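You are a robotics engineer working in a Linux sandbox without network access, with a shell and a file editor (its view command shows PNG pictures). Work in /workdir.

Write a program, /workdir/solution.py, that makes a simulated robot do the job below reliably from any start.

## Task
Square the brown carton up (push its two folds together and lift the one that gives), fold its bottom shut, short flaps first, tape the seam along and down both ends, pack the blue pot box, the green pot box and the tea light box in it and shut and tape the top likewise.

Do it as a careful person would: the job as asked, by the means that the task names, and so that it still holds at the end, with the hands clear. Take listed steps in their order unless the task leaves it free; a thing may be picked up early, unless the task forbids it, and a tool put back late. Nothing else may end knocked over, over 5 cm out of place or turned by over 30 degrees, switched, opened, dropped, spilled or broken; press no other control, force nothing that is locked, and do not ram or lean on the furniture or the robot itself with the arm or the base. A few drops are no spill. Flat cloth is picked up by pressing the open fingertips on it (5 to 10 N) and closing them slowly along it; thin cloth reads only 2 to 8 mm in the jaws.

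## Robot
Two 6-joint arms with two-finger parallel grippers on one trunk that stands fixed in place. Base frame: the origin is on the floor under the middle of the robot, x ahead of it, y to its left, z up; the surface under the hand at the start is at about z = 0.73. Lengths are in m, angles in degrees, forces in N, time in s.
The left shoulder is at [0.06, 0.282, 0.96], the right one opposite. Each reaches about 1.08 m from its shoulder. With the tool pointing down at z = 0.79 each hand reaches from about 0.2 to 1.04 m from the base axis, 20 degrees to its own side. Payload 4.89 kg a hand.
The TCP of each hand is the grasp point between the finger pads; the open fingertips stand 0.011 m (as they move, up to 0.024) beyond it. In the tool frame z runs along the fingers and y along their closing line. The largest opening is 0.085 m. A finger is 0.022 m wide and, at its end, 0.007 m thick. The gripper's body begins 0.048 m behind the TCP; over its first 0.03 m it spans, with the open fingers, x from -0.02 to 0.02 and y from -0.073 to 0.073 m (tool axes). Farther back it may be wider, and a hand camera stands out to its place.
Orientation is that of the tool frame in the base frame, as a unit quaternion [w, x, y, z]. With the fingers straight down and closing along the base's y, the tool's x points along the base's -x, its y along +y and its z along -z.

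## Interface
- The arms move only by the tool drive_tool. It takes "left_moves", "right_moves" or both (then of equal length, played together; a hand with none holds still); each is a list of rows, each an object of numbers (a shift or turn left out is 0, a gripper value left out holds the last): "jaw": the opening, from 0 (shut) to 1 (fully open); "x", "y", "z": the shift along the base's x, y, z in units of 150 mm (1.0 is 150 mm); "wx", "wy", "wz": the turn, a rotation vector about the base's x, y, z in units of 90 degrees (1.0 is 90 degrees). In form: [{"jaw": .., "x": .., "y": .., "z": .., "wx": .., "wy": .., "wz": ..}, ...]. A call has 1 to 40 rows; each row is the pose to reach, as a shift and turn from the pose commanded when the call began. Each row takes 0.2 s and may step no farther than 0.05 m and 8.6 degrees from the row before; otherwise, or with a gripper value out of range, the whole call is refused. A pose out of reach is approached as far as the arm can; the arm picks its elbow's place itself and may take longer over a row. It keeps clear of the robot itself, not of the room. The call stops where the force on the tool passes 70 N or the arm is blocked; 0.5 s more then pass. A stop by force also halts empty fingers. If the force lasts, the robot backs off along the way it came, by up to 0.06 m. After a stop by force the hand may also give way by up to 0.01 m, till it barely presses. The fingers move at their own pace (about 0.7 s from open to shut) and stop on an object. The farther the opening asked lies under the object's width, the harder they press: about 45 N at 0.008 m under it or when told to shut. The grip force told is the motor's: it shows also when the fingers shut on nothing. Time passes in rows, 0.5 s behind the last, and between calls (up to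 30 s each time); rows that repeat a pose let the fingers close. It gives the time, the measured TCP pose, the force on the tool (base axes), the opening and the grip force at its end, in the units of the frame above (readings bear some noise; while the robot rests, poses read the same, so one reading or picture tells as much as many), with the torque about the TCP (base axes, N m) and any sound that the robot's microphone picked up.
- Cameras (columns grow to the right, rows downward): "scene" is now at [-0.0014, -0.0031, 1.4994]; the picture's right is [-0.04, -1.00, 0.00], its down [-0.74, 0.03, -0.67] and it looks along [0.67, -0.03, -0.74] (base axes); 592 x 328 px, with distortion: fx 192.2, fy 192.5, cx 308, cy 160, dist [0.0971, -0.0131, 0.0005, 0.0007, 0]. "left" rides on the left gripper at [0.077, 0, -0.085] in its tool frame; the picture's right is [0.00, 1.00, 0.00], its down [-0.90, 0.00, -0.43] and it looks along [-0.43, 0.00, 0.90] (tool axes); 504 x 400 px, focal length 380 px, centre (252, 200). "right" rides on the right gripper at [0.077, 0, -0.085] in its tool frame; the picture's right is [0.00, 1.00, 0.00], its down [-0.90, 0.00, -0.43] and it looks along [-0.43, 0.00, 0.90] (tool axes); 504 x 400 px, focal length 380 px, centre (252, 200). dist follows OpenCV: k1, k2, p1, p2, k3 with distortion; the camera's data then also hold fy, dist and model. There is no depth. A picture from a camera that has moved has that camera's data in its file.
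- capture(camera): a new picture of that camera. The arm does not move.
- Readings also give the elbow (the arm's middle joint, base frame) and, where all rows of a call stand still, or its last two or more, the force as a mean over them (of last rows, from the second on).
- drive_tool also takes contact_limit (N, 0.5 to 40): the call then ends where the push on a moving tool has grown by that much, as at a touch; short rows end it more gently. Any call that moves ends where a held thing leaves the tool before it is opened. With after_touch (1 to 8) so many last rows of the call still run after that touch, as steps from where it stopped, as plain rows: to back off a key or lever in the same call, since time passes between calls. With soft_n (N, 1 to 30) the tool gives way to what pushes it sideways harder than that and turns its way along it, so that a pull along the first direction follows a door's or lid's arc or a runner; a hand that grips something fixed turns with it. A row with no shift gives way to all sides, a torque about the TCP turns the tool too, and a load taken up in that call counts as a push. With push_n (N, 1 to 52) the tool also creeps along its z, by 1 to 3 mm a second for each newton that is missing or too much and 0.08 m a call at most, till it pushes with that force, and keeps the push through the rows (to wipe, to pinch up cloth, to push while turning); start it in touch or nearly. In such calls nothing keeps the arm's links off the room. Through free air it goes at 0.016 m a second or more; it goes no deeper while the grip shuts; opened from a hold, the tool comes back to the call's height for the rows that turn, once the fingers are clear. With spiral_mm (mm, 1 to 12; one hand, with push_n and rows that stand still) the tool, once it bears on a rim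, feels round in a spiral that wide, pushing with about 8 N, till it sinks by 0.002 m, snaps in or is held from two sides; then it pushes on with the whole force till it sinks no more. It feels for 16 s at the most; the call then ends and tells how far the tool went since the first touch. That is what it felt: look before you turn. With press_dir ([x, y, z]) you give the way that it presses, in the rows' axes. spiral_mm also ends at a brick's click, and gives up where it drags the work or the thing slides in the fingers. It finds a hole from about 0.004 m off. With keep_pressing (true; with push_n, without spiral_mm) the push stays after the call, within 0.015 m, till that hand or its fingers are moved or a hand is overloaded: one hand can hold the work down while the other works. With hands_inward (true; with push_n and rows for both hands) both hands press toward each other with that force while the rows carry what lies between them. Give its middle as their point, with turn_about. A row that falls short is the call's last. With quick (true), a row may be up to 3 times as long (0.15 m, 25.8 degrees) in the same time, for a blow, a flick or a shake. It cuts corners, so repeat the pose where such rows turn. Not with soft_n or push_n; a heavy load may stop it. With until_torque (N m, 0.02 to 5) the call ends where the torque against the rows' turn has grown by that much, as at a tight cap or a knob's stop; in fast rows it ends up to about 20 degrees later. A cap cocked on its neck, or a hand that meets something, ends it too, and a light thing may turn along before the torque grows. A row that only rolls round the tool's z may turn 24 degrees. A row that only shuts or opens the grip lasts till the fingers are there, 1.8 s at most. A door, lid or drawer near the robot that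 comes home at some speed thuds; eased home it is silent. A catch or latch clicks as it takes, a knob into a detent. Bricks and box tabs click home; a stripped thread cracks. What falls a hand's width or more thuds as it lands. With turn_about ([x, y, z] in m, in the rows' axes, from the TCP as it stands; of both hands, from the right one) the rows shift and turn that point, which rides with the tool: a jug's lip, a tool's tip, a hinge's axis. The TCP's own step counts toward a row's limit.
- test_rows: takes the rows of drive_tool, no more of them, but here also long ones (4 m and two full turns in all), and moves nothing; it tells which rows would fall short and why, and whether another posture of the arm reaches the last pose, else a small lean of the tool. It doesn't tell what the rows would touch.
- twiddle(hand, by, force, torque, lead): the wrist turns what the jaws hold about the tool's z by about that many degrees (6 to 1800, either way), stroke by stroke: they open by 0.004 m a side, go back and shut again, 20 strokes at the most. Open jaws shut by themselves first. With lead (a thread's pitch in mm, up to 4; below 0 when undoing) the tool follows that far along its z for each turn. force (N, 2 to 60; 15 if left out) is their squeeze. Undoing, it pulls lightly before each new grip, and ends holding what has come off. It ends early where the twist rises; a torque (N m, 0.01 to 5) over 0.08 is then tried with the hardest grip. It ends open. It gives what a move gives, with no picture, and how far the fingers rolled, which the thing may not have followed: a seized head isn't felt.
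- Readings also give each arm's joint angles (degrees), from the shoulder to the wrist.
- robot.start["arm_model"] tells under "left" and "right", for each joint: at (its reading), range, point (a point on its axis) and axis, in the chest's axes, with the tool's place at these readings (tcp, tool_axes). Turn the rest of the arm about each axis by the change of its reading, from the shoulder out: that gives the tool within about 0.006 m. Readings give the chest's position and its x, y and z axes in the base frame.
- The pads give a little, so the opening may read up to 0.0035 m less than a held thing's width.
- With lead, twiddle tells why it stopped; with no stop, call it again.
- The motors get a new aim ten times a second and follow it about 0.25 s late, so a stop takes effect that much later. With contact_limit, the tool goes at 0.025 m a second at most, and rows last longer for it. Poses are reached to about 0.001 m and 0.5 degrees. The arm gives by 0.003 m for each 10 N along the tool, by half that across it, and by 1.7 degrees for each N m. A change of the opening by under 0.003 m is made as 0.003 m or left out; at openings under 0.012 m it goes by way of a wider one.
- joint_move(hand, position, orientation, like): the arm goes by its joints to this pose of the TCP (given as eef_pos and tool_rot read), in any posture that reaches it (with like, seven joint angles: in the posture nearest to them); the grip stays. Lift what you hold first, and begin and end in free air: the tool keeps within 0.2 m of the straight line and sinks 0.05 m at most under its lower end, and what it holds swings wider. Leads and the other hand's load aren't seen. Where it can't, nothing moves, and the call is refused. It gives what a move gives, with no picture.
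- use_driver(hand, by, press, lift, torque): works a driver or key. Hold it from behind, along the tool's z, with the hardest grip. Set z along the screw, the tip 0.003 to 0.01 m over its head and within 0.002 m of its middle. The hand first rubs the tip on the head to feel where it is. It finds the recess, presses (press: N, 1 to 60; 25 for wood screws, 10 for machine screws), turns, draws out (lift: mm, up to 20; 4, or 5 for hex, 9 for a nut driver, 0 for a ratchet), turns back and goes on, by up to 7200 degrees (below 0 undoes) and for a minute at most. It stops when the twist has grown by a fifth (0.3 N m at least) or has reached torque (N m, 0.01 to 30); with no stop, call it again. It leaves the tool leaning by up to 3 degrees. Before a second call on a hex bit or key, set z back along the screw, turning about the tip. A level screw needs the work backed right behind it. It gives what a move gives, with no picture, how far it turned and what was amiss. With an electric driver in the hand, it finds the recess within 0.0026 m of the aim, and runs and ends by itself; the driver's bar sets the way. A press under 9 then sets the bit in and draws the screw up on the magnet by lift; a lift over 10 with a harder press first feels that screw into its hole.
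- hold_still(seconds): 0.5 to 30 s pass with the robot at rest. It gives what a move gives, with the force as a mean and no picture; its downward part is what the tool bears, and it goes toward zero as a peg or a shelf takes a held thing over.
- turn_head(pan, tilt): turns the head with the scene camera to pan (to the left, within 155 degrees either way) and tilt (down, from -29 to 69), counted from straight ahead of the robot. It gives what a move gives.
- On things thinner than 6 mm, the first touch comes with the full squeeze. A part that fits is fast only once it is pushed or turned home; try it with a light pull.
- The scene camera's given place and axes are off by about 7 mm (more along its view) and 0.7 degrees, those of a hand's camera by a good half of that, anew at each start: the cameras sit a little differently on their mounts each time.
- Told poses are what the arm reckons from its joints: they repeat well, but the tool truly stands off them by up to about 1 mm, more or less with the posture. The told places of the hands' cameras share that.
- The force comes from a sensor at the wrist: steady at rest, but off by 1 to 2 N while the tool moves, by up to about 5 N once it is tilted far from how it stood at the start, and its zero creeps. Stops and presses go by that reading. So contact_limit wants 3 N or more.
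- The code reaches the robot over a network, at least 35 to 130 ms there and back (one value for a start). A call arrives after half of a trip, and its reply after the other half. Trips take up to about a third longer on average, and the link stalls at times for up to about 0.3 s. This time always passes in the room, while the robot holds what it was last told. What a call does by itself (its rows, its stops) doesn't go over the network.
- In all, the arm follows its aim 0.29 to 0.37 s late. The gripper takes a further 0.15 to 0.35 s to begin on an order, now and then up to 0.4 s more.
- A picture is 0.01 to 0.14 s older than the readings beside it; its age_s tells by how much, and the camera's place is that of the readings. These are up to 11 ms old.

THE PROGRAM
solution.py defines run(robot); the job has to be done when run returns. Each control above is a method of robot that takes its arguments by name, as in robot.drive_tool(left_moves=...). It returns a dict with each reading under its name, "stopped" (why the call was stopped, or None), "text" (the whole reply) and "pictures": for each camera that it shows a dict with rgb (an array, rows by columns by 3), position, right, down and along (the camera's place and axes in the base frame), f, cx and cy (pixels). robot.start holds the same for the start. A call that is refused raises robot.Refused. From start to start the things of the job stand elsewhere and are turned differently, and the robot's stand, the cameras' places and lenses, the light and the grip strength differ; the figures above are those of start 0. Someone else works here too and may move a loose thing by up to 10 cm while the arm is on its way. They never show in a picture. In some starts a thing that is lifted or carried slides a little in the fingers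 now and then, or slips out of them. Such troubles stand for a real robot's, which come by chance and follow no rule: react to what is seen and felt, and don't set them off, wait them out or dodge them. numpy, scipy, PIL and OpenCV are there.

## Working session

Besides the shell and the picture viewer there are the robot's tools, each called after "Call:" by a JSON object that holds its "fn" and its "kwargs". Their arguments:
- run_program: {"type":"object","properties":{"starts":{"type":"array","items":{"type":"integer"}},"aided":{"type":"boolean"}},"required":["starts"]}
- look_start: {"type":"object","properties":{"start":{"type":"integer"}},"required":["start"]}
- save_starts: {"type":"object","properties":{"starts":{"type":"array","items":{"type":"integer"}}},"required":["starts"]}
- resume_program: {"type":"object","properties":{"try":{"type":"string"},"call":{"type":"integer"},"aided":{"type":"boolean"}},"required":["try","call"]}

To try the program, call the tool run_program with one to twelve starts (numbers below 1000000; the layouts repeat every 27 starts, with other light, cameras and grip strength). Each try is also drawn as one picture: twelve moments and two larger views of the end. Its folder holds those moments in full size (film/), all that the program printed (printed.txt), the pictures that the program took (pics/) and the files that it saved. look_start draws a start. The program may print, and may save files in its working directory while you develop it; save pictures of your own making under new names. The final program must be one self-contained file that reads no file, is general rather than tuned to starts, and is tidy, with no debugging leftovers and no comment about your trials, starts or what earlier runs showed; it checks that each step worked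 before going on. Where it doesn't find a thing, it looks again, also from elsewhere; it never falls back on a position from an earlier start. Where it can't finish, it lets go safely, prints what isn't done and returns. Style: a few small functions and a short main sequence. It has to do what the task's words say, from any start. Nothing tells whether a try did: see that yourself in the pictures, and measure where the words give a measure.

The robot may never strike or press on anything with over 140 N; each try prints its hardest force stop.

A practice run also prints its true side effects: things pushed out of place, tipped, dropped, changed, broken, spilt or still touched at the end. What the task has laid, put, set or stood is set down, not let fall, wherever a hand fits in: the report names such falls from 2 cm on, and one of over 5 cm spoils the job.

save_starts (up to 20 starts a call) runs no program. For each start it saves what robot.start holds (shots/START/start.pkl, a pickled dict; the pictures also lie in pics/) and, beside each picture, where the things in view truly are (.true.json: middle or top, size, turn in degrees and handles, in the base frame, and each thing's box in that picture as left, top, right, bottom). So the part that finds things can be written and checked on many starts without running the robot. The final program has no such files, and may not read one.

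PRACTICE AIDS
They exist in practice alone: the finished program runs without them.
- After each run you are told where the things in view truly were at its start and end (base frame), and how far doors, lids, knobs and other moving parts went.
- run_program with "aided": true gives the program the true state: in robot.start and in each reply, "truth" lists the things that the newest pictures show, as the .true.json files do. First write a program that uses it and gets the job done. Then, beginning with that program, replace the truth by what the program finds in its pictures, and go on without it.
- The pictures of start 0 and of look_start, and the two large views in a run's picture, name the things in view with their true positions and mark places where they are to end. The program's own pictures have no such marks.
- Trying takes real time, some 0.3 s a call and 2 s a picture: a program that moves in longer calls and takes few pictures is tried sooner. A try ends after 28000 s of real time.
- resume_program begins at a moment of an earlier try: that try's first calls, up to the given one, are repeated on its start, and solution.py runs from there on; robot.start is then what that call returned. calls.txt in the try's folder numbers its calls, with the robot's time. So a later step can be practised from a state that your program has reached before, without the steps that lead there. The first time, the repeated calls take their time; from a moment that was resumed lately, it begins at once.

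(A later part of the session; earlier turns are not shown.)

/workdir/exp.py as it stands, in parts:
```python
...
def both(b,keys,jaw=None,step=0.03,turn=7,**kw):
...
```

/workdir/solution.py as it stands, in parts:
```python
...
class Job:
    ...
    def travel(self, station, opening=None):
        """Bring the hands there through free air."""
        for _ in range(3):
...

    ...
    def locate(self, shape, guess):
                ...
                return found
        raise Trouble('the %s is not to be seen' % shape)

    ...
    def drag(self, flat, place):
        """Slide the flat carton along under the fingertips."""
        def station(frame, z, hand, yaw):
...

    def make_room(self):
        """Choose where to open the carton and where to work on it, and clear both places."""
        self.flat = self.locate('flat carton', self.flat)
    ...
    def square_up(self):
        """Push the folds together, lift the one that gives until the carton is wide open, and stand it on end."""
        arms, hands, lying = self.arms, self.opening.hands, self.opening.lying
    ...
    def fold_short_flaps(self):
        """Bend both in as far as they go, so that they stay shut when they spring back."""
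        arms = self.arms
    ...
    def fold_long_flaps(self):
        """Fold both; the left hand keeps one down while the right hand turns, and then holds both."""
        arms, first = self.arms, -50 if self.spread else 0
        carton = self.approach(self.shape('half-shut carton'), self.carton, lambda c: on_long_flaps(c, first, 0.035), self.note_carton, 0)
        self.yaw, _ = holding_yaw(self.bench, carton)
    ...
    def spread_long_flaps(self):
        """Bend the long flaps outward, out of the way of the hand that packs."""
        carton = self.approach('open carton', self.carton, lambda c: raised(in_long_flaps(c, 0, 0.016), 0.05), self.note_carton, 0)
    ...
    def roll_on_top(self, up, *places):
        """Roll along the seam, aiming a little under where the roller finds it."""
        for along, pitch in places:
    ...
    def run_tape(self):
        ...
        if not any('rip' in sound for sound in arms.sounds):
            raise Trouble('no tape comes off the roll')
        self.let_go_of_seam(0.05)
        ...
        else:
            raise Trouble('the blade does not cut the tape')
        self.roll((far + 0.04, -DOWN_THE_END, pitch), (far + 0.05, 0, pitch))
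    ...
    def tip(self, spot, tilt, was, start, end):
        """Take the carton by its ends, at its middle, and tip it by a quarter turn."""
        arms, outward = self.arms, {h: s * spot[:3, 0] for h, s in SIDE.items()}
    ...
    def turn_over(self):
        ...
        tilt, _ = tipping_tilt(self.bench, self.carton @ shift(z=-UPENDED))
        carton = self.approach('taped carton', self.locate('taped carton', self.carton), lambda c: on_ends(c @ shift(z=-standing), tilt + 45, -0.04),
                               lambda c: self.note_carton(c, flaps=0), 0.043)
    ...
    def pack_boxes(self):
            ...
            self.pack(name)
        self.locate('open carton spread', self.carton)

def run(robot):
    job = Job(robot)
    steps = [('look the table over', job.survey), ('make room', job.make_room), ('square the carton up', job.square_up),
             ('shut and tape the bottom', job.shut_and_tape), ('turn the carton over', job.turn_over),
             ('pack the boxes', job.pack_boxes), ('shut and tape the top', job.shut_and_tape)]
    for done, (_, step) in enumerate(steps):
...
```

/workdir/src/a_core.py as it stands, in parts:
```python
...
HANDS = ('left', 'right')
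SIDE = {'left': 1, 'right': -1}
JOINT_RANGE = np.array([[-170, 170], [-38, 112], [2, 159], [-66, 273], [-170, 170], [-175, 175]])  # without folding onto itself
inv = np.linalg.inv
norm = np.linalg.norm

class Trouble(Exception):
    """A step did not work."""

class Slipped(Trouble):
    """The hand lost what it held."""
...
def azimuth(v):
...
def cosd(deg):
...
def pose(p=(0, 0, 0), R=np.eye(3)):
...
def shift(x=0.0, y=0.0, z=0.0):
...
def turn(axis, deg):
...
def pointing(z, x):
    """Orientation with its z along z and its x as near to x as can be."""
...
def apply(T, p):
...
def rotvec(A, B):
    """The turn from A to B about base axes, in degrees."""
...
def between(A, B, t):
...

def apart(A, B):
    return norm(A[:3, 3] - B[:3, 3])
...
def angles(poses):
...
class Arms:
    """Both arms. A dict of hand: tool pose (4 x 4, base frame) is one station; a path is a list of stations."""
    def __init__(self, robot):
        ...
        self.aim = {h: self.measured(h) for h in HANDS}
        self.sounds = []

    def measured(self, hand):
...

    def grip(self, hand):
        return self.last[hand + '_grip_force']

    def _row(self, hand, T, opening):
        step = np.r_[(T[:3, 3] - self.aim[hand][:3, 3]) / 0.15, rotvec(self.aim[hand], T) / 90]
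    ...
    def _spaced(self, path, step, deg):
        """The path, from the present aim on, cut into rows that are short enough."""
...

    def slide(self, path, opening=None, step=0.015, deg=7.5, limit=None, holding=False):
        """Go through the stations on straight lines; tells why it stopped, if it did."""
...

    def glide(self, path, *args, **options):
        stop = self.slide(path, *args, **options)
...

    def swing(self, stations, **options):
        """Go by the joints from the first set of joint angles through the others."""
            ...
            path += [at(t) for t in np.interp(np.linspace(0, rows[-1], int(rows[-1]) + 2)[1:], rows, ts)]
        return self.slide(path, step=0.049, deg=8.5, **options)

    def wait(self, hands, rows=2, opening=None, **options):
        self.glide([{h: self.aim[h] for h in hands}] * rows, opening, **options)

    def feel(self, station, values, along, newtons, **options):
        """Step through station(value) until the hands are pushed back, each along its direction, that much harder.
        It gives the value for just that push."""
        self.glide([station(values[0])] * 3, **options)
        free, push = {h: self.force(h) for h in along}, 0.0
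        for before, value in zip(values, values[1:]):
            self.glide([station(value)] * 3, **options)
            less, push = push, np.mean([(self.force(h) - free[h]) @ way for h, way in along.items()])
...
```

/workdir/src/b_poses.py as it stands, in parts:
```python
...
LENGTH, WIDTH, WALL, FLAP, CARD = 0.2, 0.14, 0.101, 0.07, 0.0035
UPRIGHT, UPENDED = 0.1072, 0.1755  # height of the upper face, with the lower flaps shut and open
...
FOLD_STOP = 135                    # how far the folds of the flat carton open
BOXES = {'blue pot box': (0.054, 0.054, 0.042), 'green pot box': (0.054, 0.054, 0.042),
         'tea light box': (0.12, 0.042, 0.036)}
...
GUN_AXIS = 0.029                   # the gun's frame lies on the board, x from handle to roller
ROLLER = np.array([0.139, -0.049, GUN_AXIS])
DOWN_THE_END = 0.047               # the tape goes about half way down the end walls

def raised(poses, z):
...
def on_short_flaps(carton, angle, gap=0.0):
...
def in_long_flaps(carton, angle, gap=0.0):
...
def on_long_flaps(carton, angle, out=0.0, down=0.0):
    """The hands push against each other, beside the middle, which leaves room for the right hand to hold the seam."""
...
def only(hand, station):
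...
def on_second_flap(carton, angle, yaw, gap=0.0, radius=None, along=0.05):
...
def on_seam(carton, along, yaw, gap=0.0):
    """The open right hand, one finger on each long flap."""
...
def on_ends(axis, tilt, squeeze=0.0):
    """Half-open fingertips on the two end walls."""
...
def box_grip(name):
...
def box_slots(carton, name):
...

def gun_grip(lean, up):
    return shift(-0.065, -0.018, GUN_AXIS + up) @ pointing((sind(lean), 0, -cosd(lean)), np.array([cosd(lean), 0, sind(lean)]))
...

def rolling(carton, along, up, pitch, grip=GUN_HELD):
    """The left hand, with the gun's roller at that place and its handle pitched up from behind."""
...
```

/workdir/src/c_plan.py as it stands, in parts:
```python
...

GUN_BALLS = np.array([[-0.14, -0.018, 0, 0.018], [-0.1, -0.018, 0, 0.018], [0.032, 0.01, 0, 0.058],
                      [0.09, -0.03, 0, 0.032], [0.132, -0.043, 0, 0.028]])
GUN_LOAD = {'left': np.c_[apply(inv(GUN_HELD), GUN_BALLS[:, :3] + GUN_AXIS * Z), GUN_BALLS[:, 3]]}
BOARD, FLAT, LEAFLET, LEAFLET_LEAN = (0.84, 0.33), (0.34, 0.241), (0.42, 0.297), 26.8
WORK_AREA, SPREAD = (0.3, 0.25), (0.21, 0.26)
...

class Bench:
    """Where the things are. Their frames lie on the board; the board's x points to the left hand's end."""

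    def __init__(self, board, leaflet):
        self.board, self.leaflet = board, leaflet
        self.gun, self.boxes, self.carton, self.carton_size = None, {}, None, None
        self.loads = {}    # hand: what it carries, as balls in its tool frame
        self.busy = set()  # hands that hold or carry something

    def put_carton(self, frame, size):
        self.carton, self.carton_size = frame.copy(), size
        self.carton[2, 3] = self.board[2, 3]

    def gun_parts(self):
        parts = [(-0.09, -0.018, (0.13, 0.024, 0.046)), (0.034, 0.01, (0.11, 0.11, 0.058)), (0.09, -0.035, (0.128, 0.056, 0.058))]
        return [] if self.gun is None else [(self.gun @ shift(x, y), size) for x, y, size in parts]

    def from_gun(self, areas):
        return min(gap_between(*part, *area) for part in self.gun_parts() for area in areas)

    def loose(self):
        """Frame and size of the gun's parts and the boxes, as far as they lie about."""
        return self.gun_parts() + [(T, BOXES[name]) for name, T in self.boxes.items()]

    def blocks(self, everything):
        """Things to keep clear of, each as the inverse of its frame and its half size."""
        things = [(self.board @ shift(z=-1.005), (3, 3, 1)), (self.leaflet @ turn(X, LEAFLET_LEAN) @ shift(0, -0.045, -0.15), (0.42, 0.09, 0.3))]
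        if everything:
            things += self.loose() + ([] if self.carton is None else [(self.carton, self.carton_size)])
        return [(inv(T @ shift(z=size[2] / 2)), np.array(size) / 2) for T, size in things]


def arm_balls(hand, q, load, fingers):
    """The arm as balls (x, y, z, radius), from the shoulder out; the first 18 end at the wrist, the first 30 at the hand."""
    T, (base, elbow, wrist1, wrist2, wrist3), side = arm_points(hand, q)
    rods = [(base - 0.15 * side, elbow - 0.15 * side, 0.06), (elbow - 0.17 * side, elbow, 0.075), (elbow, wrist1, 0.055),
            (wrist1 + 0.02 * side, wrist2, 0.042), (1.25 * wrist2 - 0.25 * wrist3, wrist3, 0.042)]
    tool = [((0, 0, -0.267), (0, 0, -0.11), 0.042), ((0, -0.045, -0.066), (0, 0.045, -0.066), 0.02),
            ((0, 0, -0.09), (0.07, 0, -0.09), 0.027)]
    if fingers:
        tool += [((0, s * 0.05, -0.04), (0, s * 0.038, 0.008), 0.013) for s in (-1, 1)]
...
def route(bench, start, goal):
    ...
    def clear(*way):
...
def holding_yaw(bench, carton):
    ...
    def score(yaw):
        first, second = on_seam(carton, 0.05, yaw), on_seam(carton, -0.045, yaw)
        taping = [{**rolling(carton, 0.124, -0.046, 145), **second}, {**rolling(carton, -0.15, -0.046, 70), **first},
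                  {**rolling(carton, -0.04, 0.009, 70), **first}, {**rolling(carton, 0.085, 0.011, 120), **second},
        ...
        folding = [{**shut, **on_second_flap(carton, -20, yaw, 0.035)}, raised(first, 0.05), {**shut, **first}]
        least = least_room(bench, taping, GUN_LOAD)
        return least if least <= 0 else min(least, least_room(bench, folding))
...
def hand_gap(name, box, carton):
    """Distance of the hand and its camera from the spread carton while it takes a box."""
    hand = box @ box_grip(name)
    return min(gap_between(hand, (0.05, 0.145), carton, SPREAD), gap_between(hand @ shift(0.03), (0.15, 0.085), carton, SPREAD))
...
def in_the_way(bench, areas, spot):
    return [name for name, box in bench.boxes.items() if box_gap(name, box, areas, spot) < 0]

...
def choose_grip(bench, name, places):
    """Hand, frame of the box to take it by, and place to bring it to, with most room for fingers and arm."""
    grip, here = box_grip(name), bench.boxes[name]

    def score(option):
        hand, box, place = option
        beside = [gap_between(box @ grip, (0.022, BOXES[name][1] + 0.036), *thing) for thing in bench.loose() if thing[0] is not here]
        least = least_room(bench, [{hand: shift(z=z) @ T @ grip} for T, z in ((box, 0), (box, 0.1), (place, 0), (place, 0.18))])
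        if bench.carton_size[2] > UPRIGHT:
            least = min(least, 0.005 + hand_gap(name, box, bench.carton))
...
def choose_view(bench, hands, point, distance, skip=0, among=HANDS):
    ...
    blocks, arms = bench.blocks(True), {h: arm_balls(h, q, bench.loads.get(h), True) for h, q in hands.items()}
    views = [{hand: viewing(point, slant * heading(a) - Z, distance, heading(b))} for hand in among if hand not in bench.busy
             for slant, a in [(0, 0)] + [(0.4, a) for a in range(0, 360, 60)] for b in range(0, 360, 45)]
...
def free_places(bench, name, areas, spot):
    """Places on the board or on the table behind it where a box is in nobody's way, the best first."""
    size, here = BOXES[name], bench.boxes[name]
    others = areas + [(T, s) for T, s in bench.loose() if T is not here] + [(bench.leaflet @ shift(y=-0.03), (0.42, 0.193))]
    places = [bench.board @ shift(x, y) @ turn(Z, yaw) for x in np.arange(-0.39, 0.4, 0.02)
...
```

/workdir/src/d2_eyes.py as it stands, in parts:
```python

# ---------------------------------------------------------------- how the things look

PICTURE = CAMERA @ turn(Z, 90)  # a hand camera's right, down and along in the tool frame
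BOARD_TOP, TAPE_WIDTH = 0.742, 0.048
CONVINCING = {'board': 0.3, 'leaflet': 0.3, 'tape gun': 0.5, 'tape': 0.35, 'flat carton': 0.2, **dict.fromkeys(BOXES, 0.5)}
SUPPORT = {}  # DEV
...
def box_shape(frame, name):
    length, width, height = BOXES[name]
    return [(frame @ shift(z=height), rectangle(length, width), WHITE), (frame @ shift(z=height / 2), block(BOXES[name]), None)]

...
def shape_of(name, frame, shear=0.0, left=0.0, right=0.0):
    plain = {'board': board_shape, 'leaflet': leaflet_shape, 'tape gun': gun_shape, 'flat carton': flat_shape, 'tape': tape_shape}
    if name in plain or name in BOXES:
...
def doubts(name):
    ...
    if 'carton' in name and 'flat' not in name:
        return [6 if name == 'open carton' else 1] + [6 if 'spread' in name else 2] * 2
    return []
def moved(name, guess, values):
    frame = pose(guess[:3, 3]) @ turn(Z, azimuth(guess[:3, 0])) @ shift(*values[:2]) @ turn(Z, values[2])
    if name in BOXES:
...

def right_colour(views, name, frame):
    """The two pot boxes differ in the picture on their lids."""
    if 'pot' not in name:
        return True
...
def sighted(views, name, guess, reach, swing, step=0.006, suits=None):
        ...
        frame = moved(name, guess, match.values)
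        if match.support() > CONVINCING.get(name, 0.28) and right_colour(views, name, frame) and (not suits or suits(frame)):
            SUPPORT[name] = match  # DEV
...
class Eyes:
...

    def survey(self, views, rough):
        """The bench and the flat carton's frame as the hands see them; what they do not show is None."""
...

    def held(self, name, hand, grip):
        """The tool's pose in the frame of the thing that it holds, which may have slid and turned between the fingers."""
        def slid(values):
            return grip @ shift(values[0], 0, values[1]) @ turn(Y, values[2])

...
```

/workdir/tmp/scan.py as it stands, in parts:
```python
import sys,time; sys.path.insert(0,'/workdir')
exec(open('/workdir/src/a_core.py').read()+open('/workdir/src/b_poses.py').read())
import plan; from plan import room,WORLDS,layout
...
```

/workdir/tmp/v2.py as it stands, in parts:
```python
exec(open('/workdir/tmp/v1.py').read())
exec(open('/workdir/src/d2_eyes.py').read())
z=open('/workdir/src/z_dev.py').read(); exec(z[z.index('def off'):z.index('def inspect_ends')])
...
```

```bash
cd /workdir; mkdir -p old && cp -r src old/src_truth; cat tmp/evalsurvey.py | head -30; python3 - <<'EOF'
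def sub(p, *pairs):
    s=open(p).read()
    for a,b in pairs:
        assert s.count(a)==1,(p,a,s.count(a))
        s=s.replace(a,b)
    open(p,'w').write(s)
def cut(p,a,b,new):
    s=open(p).read(); i=s.index(a); j=s.index(b,i) if b else len(s); open(p,'w').write(s[:i]+new+s[j:])

A='src/a_core.py'
cut(A,'class Slipped','# -------','''class Astray(Trouble):
    """A thing is not where it should be: it was moved, or missed, or it slipped out of the fingers."""

    def __init__(self, name, near):
        super().__init__('the %s is not where it should be' % name)
        self.name, self.near = name, near


''')
sub(A,("        self.sounds = []\n","        self.held = {}  # hand: name of what it holds, and the tool's pose in that thing's frame\n        self.sounds = []\n"),
("""    def grip(self, hand):
        return self.last[hand + '_grip_force']

""",""),
("def apart(A, B):","""def level(T, z):
    return shift(T[0, 3], T[1, 3], z) @ turn(Z, azimuth(T[:3, 0]))


def apart(A, B):"""))
cut(A,'    def slide(','    def glide(','''    def _drive(self, rows, opening, limit):
        moves = {h + '_moves': [self._row(h, row[h], opening) for row in rows] for h in rows[0]}
        self.last = self.robot.drive_tool(**moves, **({'contact_limit': limit} if limit else {}))
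        self.sounds += re.findall(r'\\b(rip|snap)\\b', self.last['text'])
        stop = self.last['stopped'] or ''.join(re.findall('out of reach.*', self.last['text']))
        self.aim.update({h: self.measured(h) for h in HANDS} if stop else rows[-1])
        for hand in list(self.held):
            if self.last[hand + '_grip_force'] < 2 or self.width(hand) < 0.01:
                name, grip = self.held.pop(hand)
                raise Astray(name, level(self.measured(hand) @ inv(grip), BOARD_TOP))
        return stop

    def slide(self, path, opening=None, step=0.015, deg=7.5, limit=None):
        """Go through the stations on straight lines; tells why it stopped, if it did."""
        rows = self._spaced(path, step, deg)
        while rows:
            now = list(itertools.takewhile(lambda row: all(norm(rotvec(self.aim[h], row[h])) < 160 for h in row), rows[:40]))
            stop, done = self._drive(now, opening, limit), len(now)
            if stop:
                harmless = re.search(r'row (\\d+)( .*left the tool|: .*short by 0.00\\d m and [0-4]\\.)', stop)
                if not harmless:
                    return stop
                done = int(harmless.group(1)) - ('left the tool' in stop)
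            rows = self._spaced(rows[done:], 0.049, 8.5)
        return None

''')
sub(A,("    def swing(self, stations, **options):","    def swing(self, stations, opening):"),
("return self.slide(path, step=0.049, deg=8.5, **options)","return self.slide(path, opening, step=0.049, deg=8.5)"),
("""    def wait(self, hands, rows=2, opening=None, **options):
        self.glide([{h: self.aim[h] for h in hands}] * rows, opening, **options)
""","""    def set_fingers(self, hand, opening):
        self.glide([{hand: self.aim[hand]}] * 6, opening)
"""),
("def feel(self, station, values, along, newtons, **options):","def feel(self, station, values, along, newtons):"),
("self.glide([station(values[0])] * 3, **options)","self.glide([station(values[0])] * 3)"),
("self.glide([station(value)] * 3, **options)","self.glide([station(value)] * 3)"),
("inv = np.linalg.inv\n","BOARD_TOP = 0.742\ninv = np.linalg.inv\n"))

B='src/b_poses.py'
sub(B,("ROLLER = np.array([0.139, -0.049, GUN_AXIS])","GUN, ROLLER = 'tape gun', np.array([0.139, -0.049, 0.032])"),
("DOWN_THE_END = 0.047 ","DOWN_THE_END = 0.045 "))
cut(B,'def gun_grip','def rolling','''# The gun is held by its handle, with the hand leaning back so far that the handle nearly lies on the palm.
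GRIPS = {GUN: shift(-0.065, -0.018, GUN_AXIS + 0.003) @ turn(Y, -43) @ pointing(-Z, X), **{name: box_grip(name) for name in BOXES}}


''')
sub(B,("grip=GUN_HELD):","grip=GRIPS[GUN]):"))

C='src/c_plan.py'
cut(C,'GUN_BALLS =','BOARD, FLAT','''GUN_BALLS = np.array([[-0.14, -0.018, 0.018], [-0.1, -0.018, 0.018], [0.032, 0.01, 0.058], [0.09, -0.03, 0.032], [0.132, -0.043, 0.028]])
GUN_PARTS = [(-0.09, -0.018, (0.13, 0.024, 0.046)), (0.034, 0.01, (0.11, 0.11, 0.058)), (0.09, -0.035, (0.128, 0.056, 0.058))]
''')
cut(C,'class Bench','def arm_balls','''class Bench:
    """Where the things are. The board's x points to the left hand's end."""

    def __init__(self, board, leaflet):
        self.board, self.leaflet = board, leaflet
        self.carton = self.shape = None  # the carton's frame, and its name in the state that it is in
        self.lying = {}                  # name: frame, of the gun and the boxes unless they are in a hand
        self.loads = {}                  # busy hand: what it carries, as balls in its tool frame

    def note(self, name, frame):
        if 'carton' in name:
            self.shape, self.carton = name, frame
        else:
            self.lying[name] = frame
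        return frame

    def parts(self, name):
        """Frames and sizes of the blocks that make up a thing."""
        if name == GUN:
            return [(self.lying[GUN] @ shift(x, y), size) for x, y, size in GUN_PARTS]
        if name in BOXES:
            return [(self.lying[name], BOXES[name])]
        height = self.carton[2, 3] - BOARD_TOP + (FLAP if name.startswith(('open', 'half-shut')) else 0)
        footprint = FLAT if 'flat' in name else SPREAD if 'spread' in name else (LENGTH + 0.01, WIDTH + 0.02)
        return [(level(self.carton, BOARD_TOP), (*footprint, max(height, 0.012)))]

    def from_gun(self, areas):
        return min(gap_between(*part, *area) for part in self.parts(GUN) for area in areas)

    def loose(self, but=None):
        return [part for name in self.lying if name != but for part in self.parts(name)]

    def blocks(self, everything):
        """Things to keep clear of, each as the inverse of its frame and its half size."""
        things = [(self.board @ shift(z=-1.005), (3, 3, 1)), (self.leaflet @ turn(X, LEAFLET_LEAN) @ shift(0, -0.045, -0.15), (0.42, 0.09, 0.3))]
        if everything:
            things += self.loose() + (self.parts(self.shape) if self.shape else [])
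        return [(inv(T @ shift(z=size[2] / 2)), np.array(size) / 2) for T, size in things]


def load_balls(name):
    """A thing in the hand, as balls in the tool frame."""
    if name == GUN:
        return np.array([[*apply(inv(GRIPS[GUN]), (x, y, GUN_AXIS)), radius] for x, y, radius in GUN_BALLS])
    length, width, height = BOXES[name]
    return np.array([[*apply(inv(GRIPS[name]), (x * (length - width), 0, height / 2)), 0.036] for x in (-0.5, 0, 0.5)])


''')
sub(C,("(elbow - 0.17 * side, elbow, 0.075)","(elbow - 0.17 * side, elbow, 0.093)"),
("{**rolling(carton, 0.124, -0.046, 145), **second}, {**rolling(carton, -0.15, -0.046, 70), **first}","{**rolling(carton, 0.124, -DOWN_THE_END, 145), **second}, {**rolling(carton, -0.135, -DOWN_THE_END, 70), **first}"),
("least_room(bench, taping, GUN_LOAD)","least_room(bench, taping, {'left': load_balls(GUN)})"),
("hand = box @ box_grip(name)","hand = box @ GRIPS[name]"),
("return [name for name, box in bench.boxes.items() if box_gap(name, box, areas, spot) < 0]","return [name for name in BOXES if box_gap(name, bench.lying[name], areas, spot) < 0]"),
("grip, here = box_grip(name), bench.boxes[name]","grip, here = GRIPS[name], bench.lying[name]"),
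("for thing in bench.loose() if thing[0] is not here]","for thing in bench.loose(but=name)]"),
("if bench.carton_size[2] > UPRIGHT:","if 'spread' in bench.shape:"),
("if hand not in bench.busy","if hand not in bench.loads"),
("size, here = BOXES[name], bench.boxes[name]","size, here = BOXES[name], bench.lying[name]"),
("[(T, s) for T, s in bench.loose() if T is not here]","bench.loose(but=name)"))

D='src/d2_eyes.py'
sub(D,("BOARD_TOP, TAPE_WIDTH = 0.742, 0.048","TAPE_WIDTH = 0.048"),
("'tape gun': 0.5, 'tape': 0.35, ","GUN: 0.45, "),
("'tape gun': gun_shape, 'flat carton': flat_shape, 'tape': tape_shape}","GUN: gun_shape, 'flat carton': flat_shape}"),
("rectangle(length, width), WHITE), (frame @ shift(z=height / 2), block(BOXES[name]), None)]","rectangle(length - 0.001, width - 0.001), WHITE),\n            (frame @ shift(z=height / 2), block(BOXES[name], 0.0012), None)]"),
("frame = pose(guess[:3, 3]) @ turn(Z, azimuth(guess[:3, 0])) @ shift","frame = level(guess, guess[2, 3]) @ shift"),
('''def right_colour(views, name, frame):
    """The two pot boxes differ in the picture on their lids."""
''','''def looks_right(views, name, frame):
    """What the outline alone does not tell: that there is tape on the seam, and which pot is pictured on a lid."""
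    if name == 'taped carton':
        return refined(views, lambda off: tape_shape(frame @ shift(y=off[0]) @ turn(Z, off[1])), np.zeros(2), np.array([0.002, 1])).support() > 0.15
'''),("and right_colour(views","and looks_right(views"))
cut(D,'    def survey(','    def held(','''    def survey(self, bench):
        """Enter on the bench what the hands' cameras show; tells what is still missing."""
        views, reach = [self.view(hand) for hand in HANDS], np.array(BOARD) / 2
        if not bench.lying:
            for name, doubt in (('board', 0.06), ('leaflet', 0.05)):
                closer = sighted(views, name, getattr(bench, name), doubt, 7.5)
                setattr(bench, name, getattr(bench, name) if closer is None else closer)
        searches = {GUN: (reach, 180, 0.01), **{name: (reach + 0.04, 45 if 'pot' in name else 90, 0.006) for name in reversed(BOXES)},
                    'flat carton': (reach - 0.05, 180, 0.008)}
        for name in [name for name in searches if name not in (*bench.lying, bench.shape)]:
            def apart_from_others(frame):
                return name not in BOXES or all(gap_between(frame, BOXES[name], *part) > -0.01 for part in bench.loose())
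            found = sighted(views, name, bench.board, *searches[name], apart_from_others)
            if found is not None:
                bench.note(name, level(found, BOARD_TOP))
        return [name for name in searches if name not in (*bench.lying, bench.shape)]

    def find(self, name, guess, hands, reach):
        return sighted([self.view(hand) for hand in hands], name, guess, reach, 15 + 250 * reach)

''')
sub(D,('''    def held(self, name, hand, grip):
        """The tool's pose in the frame of the thing that it holds, which may have slid and turned between the fingers."""
        def slid(values):
            return grip @''','''    def held(self, name, hand):
        """The tool's pose in the frame of the thing that it holds, which may have slid and turned between the fingers; or None."""
        def slid(values):
            return GRIPS[name] @'''))
EOF
cat > src/e_steps.py <<'EOF'


# ---------------------------------------------------------------- the steps

NEAR, FAR = 0.03, 0.11  # how far around its last place a thing is sought


class Job:
    def __init__(self, robot):
        self.robot, self.arms = robot, Arms(robot)
        self.eyes = Eyes(robot, self.arms)
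        self.bench = None
        self.spot = self.opening = self.yaw = None  # where to work, how to open the carton, how to hold its seam
        self.homes = {}                             # name: where a thing was taken from, until it is put down
        self.clamped = False                        # whether the carton hangs between the two hands

    # ---- getting about and looking

    def stand(self):
        return angles({h: self.arms.measured(h) for h in HANDS})

    def travel(self, station, opening=None):
        """Bring the hands there through free air."""
        for _ in range(3):
            self.arms.aim.update({h: self.arms.measured(h) for h in station})
            stop = self.arms.swing(route(self.bench, self.stand(), angles(station)), opening)
            if not stop or all(apart(self.arms.aim[h], T) < 0.02 and norm(rotvec(self.arms.aim[h], T)) < 6 for h, T in station.items()):
                return
        raise Trouble(stop)

    def rest(self, hands=HANDS):
        self.travel({h: pose((0.45, 0.45 * SIDE[h], 1.05)) @ pointing(-Z, -X) for h in hands})

    def locate(self, name, guess, reach=FAR):
        """Find a thing from above; where it does not show, look from elsewhere and from farther off."""
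        self.bench.note(name, guess)
        for attempt in range(5):
            distance = (0.42 if 'flat' in name else 0.32) + 0.04 * attempt
            view = choose_view(self.bench, self.stand(), guess[:3, 3], distance, 3 * attempt)
            self.travel(view, 0.085)
            found = self.eyes.find(name, guess, view, reach * (1 + attempt / 2))
            if found is not None:
                return self.bench.note(name, level(found, guess[2, 3]))
        raise Trouble('the %s is not to be seen' % name)

    def confirm(self, name, frame, hands):
        """See from where the hands are that a thing is in its place, and just where."""
        seen = self.eyes.find(name, frame, hands, NEAR)
        if seen is None or apart(seen, frame) > 0.018:
            raise Astray(name, frame)
        return self.bench.note(name, seen)

    def approach(self, station, opening):
        """Go to station(carton), and make sure of the carton from there."""
        self.travel(station(self.bench.carton), opening)
        return self.confirm(self.bench.shape, self.bench.carton, HANDS)

    def persist(self, step, *args):
        """Do a step; if a thing goes astray, find it and begin the step anew."""
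        for _ in range(3):
            try:
                return step(*args)
            except Astray as lost:
                if 'carton' not in lost.name:
                    self.bench.loads = {h: balls for h, balls in self.bench.loads.items() if not len(balls)}
                self.locate(lost.name, lost.near)
        return step(*args)

    def survey(self):
        """Find the board with the head, then the things on it with the hands."""
        self.bench = self.eyes.glance()
        for pan, tilt in ((15, 45), (-20, 45), (40, 50), (0, 35)):
            if self.bench is None:
                self.robot.turn_head(pan=pan, tilt=tilt)
                self.bench = self.eyes.glance()
        if self.bench is None:
            raise Trouble('the board is not to be seen')
        for x, y, distance in ((0.2, -0.04, 0.55), (0.3, 0.03, 0.45), (0.1, 0.03, 0.45), (0.25, -0.1, 0.5)):
            for hand in HANDS:
                point = apply(self.bench.board, (x * SIDE[hand], y, 0))
                self.travel(choose_view(self.bench, self.stand(), point, distance, among=[hand]), 0.085)
            missing = self.eyes.survey(self.bench)
            if not missing:
                return
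        raise Trouble('not to be seen: ' + ', '.join(missing))

    # ---- taking and putting down

    def take(self, name, hand, frame):
        arms, bench, grip = self.arms, self.bench, GRIPS[name]
        width, squeeze = (0.022, 0.022) if name == GUN else (BOXES[name][1], 0.004)

        def station(frame, back):
            return {hand: frame @ grip @ shift(z=-back)}
        self.travel(station(frame, 0.085), width + 0.024)
        seen = self.confirm(name, frame, [hand])
        askew = seen[2, 2] < cosd(8) and least_room(bench, [station(seen, 0), station(seen, 0.085)]) > 0.005
        frame = seen if askew else level(seen, seen[2, 3])
        arms.glide([station(frame, 0.07), station(frame, 0.04)])
        blocked = arms.slide([station(frame, 0)], limit=8)
        if not blocked:
            arms.set_fingers(hand, width - squeeze)
        if blocked or abs(arms.width(hand) - width) > 0.006:
            arms.set_fingers(hand, width + 0.024)
            arms.glide([station(frame, 0.085)])
            raise Astray(name, frame)
        self.homes.setdefault(name, level(bench.lying.pop(name), frame[2, 3]))
        arms.held[hand], bench.loads[hand] = (name, grip), load_balls(name)
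        arms.glide([raised(station(frame, 0), 0.085)])

    def grip(self, hand):
        """See how the thing sits in the fingers."""
        name, grip = self.arms.held[hand]
        seen = self.eyes.held(name, hand)
        self.arms.held[hand] = name, grip if seen is None else seen
        return self.arms.held[hand][1]

    def put_down(self, hand, place, over=0.085):
        arms, (name, grip) = self.arms, self.arms.held[hand]
        self.travel({hand: shift(z=over) @ place @ grip})
        grip = self.grip(hand)

        def station(z):
            return {hand: shift(z=z) @ place @ grip}
        arms.glide([station(over), station(0.016)], limit=6)
        z = arms.feel(station, [0.016, *np.arange(0.008, -0.02, -0.002)], {hand: Z}, 4 if name == GUN else 2.5)
        del arms.held[hand], self.bench.loads[hand]
        self.bench.note(name, place)
        arms.glide([station(z)] * 5, arms.width(hand) + (0.028 if name == GUN else 0.008))
        arms.glide([station(0.03)], step=0.01)
        arms.glide([station(over)], step=0.025)
        if self.eyes.find(name, place, [hand], NEAR) is None and apart(self.locate(name, place), place) > NEAR:
            raise Astray(name, place)
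        del self.homes[name]

    def carry(self, name, places, over=0.085):
        hand, box, place = choose_grip(self.bench, name, places)
        self.rest([h for h in HANDS if h != hand])
        self.take(name, hand, box)
        self.put_down(hand, place, over)

    # ---- squaring up

    def flat(self):
        return facing(self.bench.carton, self.bench.board[:3, 0])

    def drag(self, flat, place):
        """Slide the flat carton along under the fingertips."""
        def station(frame, z, hand, yaw):
            return {hand: frame @ shift(z=0.022 + z) @ turn(Z, yaw) @ pointing(-Z, X)}
        way, _ = best(list(itertools.product(HANDS, range(0, 360, 90))),
                      lambda way: least_room(self.bench, [station(T, z, *way) for T in (flat, place) for z in (0, 0.06)]))
        self.travel(station(flat, 0.06, *way), 0.085)
        z = self.arms.feel(lambda z: station(flat, z, *way), np.arange(0.012, -0.015, -0.003), {way[0]: Z}, 10)
        self.arms.glide([station(place, z, *way), station(place, 0.06, *way)], step=0.01)
        self.locate('flat carton', place @ inv(flat) @ self.bench.carton)

    def make_room(self):
        """Choose where to open the carton and where to work on it, and clear both places."""
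        bench = self.bench
        gives = np.sign(self.locate('flat carton', bench.carton)[:3, 0] @ bench.board[:3, 0])
        place, self.opening = choose_opening(bench, self.flat(), gives)
        self.spot = choose_spot(bench, self.opening)
        areas = opening_area(self.flat()) + opening_area(place)
        for name in in_the_way(bench, areas, self.spot):
            self.persist(self.carry, name, free_places(bench, name, areas, self.spot))
        if apart(place, self.flat()) > 0:
            self.drag(self.flat(), place)

    def square_up(self):
        """Push the folds together, lift the one that gives until the carton is wide open, and stand it on end."""
        self.make_room()
        arms, hands, lying = self.arms, self.opening.hands, self.opening.lying
        self.approach(lambda _: hands(lying(self.flat(), 0, 0.07), 0, -0.012), 0)
        flat = self.flat()
        beside, outward = hands(lying(flat, 0), 0, -0.012), {h: s * flat[:3, 0] for h, s in SIDE.items()}
        arms.glide([raised(beside, 0.025)])
        arms.glide([beside], limit=8)
        arms.glide([raised(beside, -0.0055)] * 3)
        self.opening.lower = {h: beside[h][2, 3] - arms.measured(h)[2, 3] - 0.0004 for h in HANDS}
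        firm = arms.feel(lambda d: hands(lying(flat, 0), 0, d), [-0.012, *np.arange(-0.002, 0.02, 0.003)], outward, 25)
        arms.glide([hands(lying(flat, a, np.interp(a, [20, 50], [0, 0.002])), a, np.interp(a, [8, 30, 60], [firm, 0.003, 0]))
                    for a in np.arange(2.5, 131, 2.5)], step=0.03)
        wide = lying(flat, FOLD_STOP, 0.002)
        firm = arms.feel(lambda d: hands(wide, FOLD_STOP, d), np.arange(-0.002, 0.014, 0.002), outward, 13)
        self.clamped, high = True, self.opening.standing(self.spot, 0.14)
        arms.glide([hands(between(shift(z=0.06) @ wide, high, t), FOLD_STOP, firm) for t in np.linspace(0, 1, 16)], step=0.025)
        up = arms.feel(lambda z: hands(self.opening.standing(self.spot, z), FOLD_STOP, firm),
                       np.arange(0.015, -0.02, -0.003), dict.fromkeys(HANDS, Z), 1.5)
        self.clamped, down = False, self.opening.standing(self.spot, up)
        arms.glide([hands(down, a) for a in range(FOLD_STOP, 45, -5)] + [hands(down, 50, -0.01)])
        self.locate('open carton', self.spot @ shift(z=UPENDED))

    # ---- flaps

    def fold_short_flaps(self):
        """Bend both in as far as they go, so that they stay shut when they spring back."""
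        arms = self.arms
        carton = self.approach(lambda c: raised(on_short_flaps(c, 0, 0.025), 0.05), 0)
        arms.glide([on_short_flaps(carton, 0, 0.025)] + [on_short_flaps(carton, a) for a in range(0, 162, 7)], limit=20)
        end = arms.feel(lambda a: on_short_flaps(carton, a), np.arange(165, 198, 4), {h: -s * carton[:3, 0] for h, s in SIDE.items()}, 3)
        arms.glide([on_short_flaps(carton, a) for a in np.linspace(end, 70, 10)] + [raised(on_short_flaps(carton, 70), 0.08)], step=0.025)
        self.bench.note(self.bench.shape.replace('open', 'half-shut'), carton)

    def press_seam(self, along, newtons):
        carton = self.bench.carton
        self.arms.feel(lambda gap: on_seam(carton, along, self.yaw, gap), [0.006, *np.arange(-0.002, -0.025, -0.003)], {'right': Z}, newtons)
        self.bench.loads['right'] = np.zeros((0, 4))

    def let_go_of_seam(self, along):
        off = raised(on_seam(self.bench.carton, along, self.yaw), 0.045)
        self.arms.glide([off, {'right': pose(-0.11 * self.bench.carton[:3, 1] + 0.03 * Z) @ off['right']}], step=0.025)
        del self.bench.loads['right']

    def fold_long_flaps(self):
        """Fold both; the left hand keeps one down while the right hand turns, and then holds both."""
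        arms, first = self.arms, -50 if 'spread' in self.bench.shape else 0
        carton = self.approach(lambda c: on_long_flaps(c, first, 0.035), 0)
        self.yaw, _ = holding_yaw(self.bench, carton)
        arms.glide([on_long_flaps(carton, a) for a in range(first, 91, 10)], limit=20)
        self.bench.note('half-shut carton', carton)
        arms.feel(lambda down: only('left', on_long_flaps(carton, 90, down=down)), np.arange(0, 0.025, 0.003), {'left': Z}, 4)
        arms.glide([only('right', on_long_flaps(carton, a, out)) for a, out in ((70, 0), (50, 0), (30, 0), (10, 0.035))], step=0.025)
        self.travel(on_second_flap(carton, -20, self.yaw, 0.035), 0.085)
        arms.glide([on_second_flap(carton, a, self.yaw) for a in range(10, 81, 10)]
                   + [on_second_flap(carton, 90, self.yaw, 0.004, 0.05), on_seam(carton, 0.05, self.yaw, 0.006)], limit=20)
        self.press_seam(0.05, 11)
        arms.glide([only('left', raised(on_long_flaps(carton, a, out), z)) for a, out, z in ((90, 0, 0.02), (60, 0.04, 0.03))], step=0.025)
        self.locate('shut carton', carton, NEAR)

    def spread_long_flaps(self):
        """Bend the long flaps outward, out of the way of the hand that packs."""
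        carton = self.approach(lambda c: raised(in_long_flaps(c, 0, 0.016), 0.05), 0)
        self.arms.glide([in_long_flaps(carton, 0, 0.016)] + [in_long_flaps(carton, a) for a in range(-10, -101, -10)], limit=15)
        self.arms.glide([in_long_flaps(carton, a) for a in range(-90, -19, 10)] + [raised(in_long_flaps(carton, -20), 0.06)], step=0.025)
        self.bench.note('open carton spread', carton)

    # ---- tape

    def roller_at(self, along, up, pitch):
        return rolling(self.bench.carton, along, up, pitch, self.arms.held['left'][1])

    def roll(self, *places):
        self.arms.glide([self.roller_at(*place) for place in (*places, places[-1])], step=0.008, deg=4)

    def roll_on_top(self, up, *places):
        """Roll along the seam, aiming a little under where the roller finds it."""
        for along, pitch in places:
            self.roll((along, up, pitch))
            gun = inv(self.bench.carton) @ self.arms.measured('left') @ inv(self.arms.held['left'][1])
            up = apply(gun, ROLLER)[2] - np.interp(pitch, [70, 120], [0.0055, 0.0035])
        return up

    def start_tape(self):
        """Roll up the right end and onto the seam; gives the roller's height there."""
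        arms = self.arms
        for _ in range(3):
            self.travel(self.roller_at(-0.138, -0.03, 70))
            self.grip('left')
            arms.sounds.clear()
            near = arms.feel(lambda s: self.roller_at(s, -DOWN_THE_END, 70), [-0.135, *np.arange(-0.122, -0.09, 0.003)],
                             {'left': -self.bench.carton[:3, 0]}, 6)
            self.roll((near, 0.019, 70))
            up = arms.feel(lambda up: self.roller_at(near + 0.008, up, 70), np.arange(0.019, -0.004, -0.002), {'left': Z}, 6)
            up = self.roll_on_top(up, (-0.07, 70), (-0.04, 70))
            if 'rip' in arms.sounds:
                return up
            self.roll((-0.04, 0.05, 70))
        raise Trouble('no tape comes off the roll')

    def end_tape(self, up):
        """Roll over the edge and down the left end, and tilt the blade onto the tape."""
        self.roll((0.095, up + 0.001, 125), (0.105, up + 0.001, 130), (0.115, up - 0.002, 135), (0.122, up - 0.008, 140))
        far = self.arms.feel(lambda s: self.roller_at(s, up - 0.018, 145), np.arange(0.124, 0.095, -0.002),
                             {'left': self.bench.carton[:3, 0]}, 5.5)
        self.roll((far, -DOWN_THE_END, 145))
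        for pitch in range(141, 104, -4):
            self.roll((far, -DOWN_THE_END, pitch))
            if self.arms.sounds[-1] == 'snap':
                return self.roll((far + 0.04, -DOWN_THE_END, pitch), (far + 0.05, 0, pitch))
        raise Trouble('the blade does not cut the tape')

    def tape(self):
        """The right hand holds the seam shut ahead of the roller, and then behind it."""
        bench = self.bench
        self.take(GUN, 'left', bench.lying[GUN])
        if bench.shape == 'shut carton':
            up = self.start_tape()
            self.let_go_of_seam(0.05)
            up = self.roll_on_top(up, (-0.01, 73), (0.02, 82), (0.045, 93), (0.065, 106), (0.085, 120))
            self.travel(raised(on_seam(bench.carton, -0.045, self.yaw), 0.04))
            self.press_seam(-0.045, 14)
            self.end_tape(up)
            self.let_go_of_seam(-0.045)
            bench.note('taped carton', bench.carton)
        self.put_down('left', self.homes[GUN])
        self.locate('taped carton', bench.carton)

    # ---- turning over, packing, leaving

    def tip(self, spot, tilt, was, start, end):
        """Take the carton by its ends, at its middle, and tip it by a quarter turn."""
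        arms, outward = self.arms, {h: s * spot[:3, 0] for h, s in SIDE.items()}
        arms.glide([on_ends(spot @ shift(z=start), t, -0.03) for t in np.linspace(was, tilt, 12)], step=0.03)
        firm = arms.feel(lambda d: on_ends(spot @ shift(z=start), tilt, d), [-0.012, *np.arange(-0.002, 0.014, 0.002)], outward, 14)
        self.clamped = True
        arms.glide([on_ends(spot @ shift(z=0.125), tilt + t, firm) for t in np.linspace(0, 90, 14)], step=0.02)
        z = arms.feel(lambda z: on_ends(spot @ shift(z=z), tilt + 90, firm), end + np.arange(0.012, -0.015, -0.003),
                      dict.fromkeys(HANDS, Z), 2)
        self.clamped = False
        arms.glide([on_ends(spot @ shift(z=z), tilt + 90, -0.03)])

    def turn_over(self):
        standing, lying = UPENDED / 2, (WIDTH + 2 * CARD) / 2
        tilt, _ = tipping_tilt(self.bench, level(self.bench.note('shut carton', self.bench.carton), BOARD_TOP))
        spot = level(self.approach(lambda c: on_ends(c @ shift(z=-standing), tilt + 45, -0.04), 0.043), BOARD_TOP)
        self.tip(spot, tilt, tilt + 45, standing, lying)
        self.tip(spot, tilt, tilt + 90, lying, standing)
        self.arms.glide([on_ends(spot @ shift(z=standing), tilt + t, -0.04) for t in (90, 75, 60, 45)], step=0.03)
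        self.locate('open carton', spot @ shift(z=UPRIGHT))

    def pack(self, name):
        carton = self.locate(self.bench.shape, self.bench.carton)
        if gap_between(self.bench.lying[name], BOXES[name], carton, (LENGTH, WIDTH)) > 0:
            slots = box_slots(carton, name)
            self.carry(name, slots, carton[2, 3] + FLAP + 0.02 - slots[0][2, 3])

    def let_go(self):
        """Set down whatever is held, and take the hands away."""
        arms = self.arms
        if self.clamped:
            arms.slide([raised(arms.aim, -0.2)], limit=5)
        for hand in HANDS:
            arms.slide([{hand: shift(z=0.03) @ arms.aim[hand] @ shift(z=-0.03)}], limit=20)
        for hand, (name, _) in list(arms.held.items()):
            self.put_down(hand, self.homes[name])
        self.rest()


def run(robot):
    job = Job(robot)
    shut = [('fold the short flaps', job.fold_short_flaps), ('fold the long flaps', job.fold_long_flaps), ('tape the seam', job.tape)]
    steps = [('find the things', job.survey), ('square the carton up', job.square_up),
             *((what + ' of the bottom', step) for what, step in shut),
             ('turn the carton over', job.turn_over), ('spread the long flaps', job.spread_long_flaps),
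             *(('pack the ' + name, job.pack, name) for name in BOXES),
             *((what + ' of the top', step) for what, step in shut), ('take the hands away', job.rest)]
    try:
        while steps:
            job.persist(*steps[0][1:])
            steps.pop(0)
    except (Trouble, robot.Refused) as trouble:
        print('Stopped: %s. Not done: %s.' % (trouble, ', '.join(step[0] for step in steps)))
        with contextlib.suppress(Trouble, robot.Refused):
            if job.bench:
                job.let_go()
EOF
sed -i '1s/^/import contextlib\n/' src/a_core.py
```

```text
exec(open('/workdir/tmp/v2.py').read())
cv2.setNumThreads(1)
S=shots(sys.argv[2:] or ['04[04]_*'])
for run in sorted({s['run'] for s in S})[int(sys.argv[1])::2]:
    i=int(run.split('_')[1])%27
    g=[s for s in S if s['run']==run and s['tag']=='survey>survey']; K=true_K(i); K.update(truth_of(g))
    if not g: continue
    st=dict(g[-1]['reading']); e=fake_eyes(st); e.robot.queue={'scene':g[-1]['pic']}
    rough=e.glance(); SUPPORT.clear(); t=time.time()
    b,flat=e.survey([view_of(S,x,0) for x in g if x['camera']!='scene'],rough)
    print(run,'%.0fs'%(time.time()-t),end=' ')
    for n,f in [('board',b.board),('tape gun',b.gun),('flat carton',flat),*b.boxes.items()]:
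        T=true_board(i) if n=='board' else true_frame(n,K,f)
        print(n[:4],'NONE' if f is None else ('?' if T is None else '[%.0f %.0f %.0f %.0f]'%(*apply(inv(T),apply(f,(0,0,0.02)))*1000-[0,0,20],azimuth((inv(T)@f)[:3,0])))+'%.2f'%SUPPORT[n].support()+('/%d'%np.degrees(np.arccos(min(1,f[2,2]))) if n in BOXES else ''),end=' ')
    print()
```

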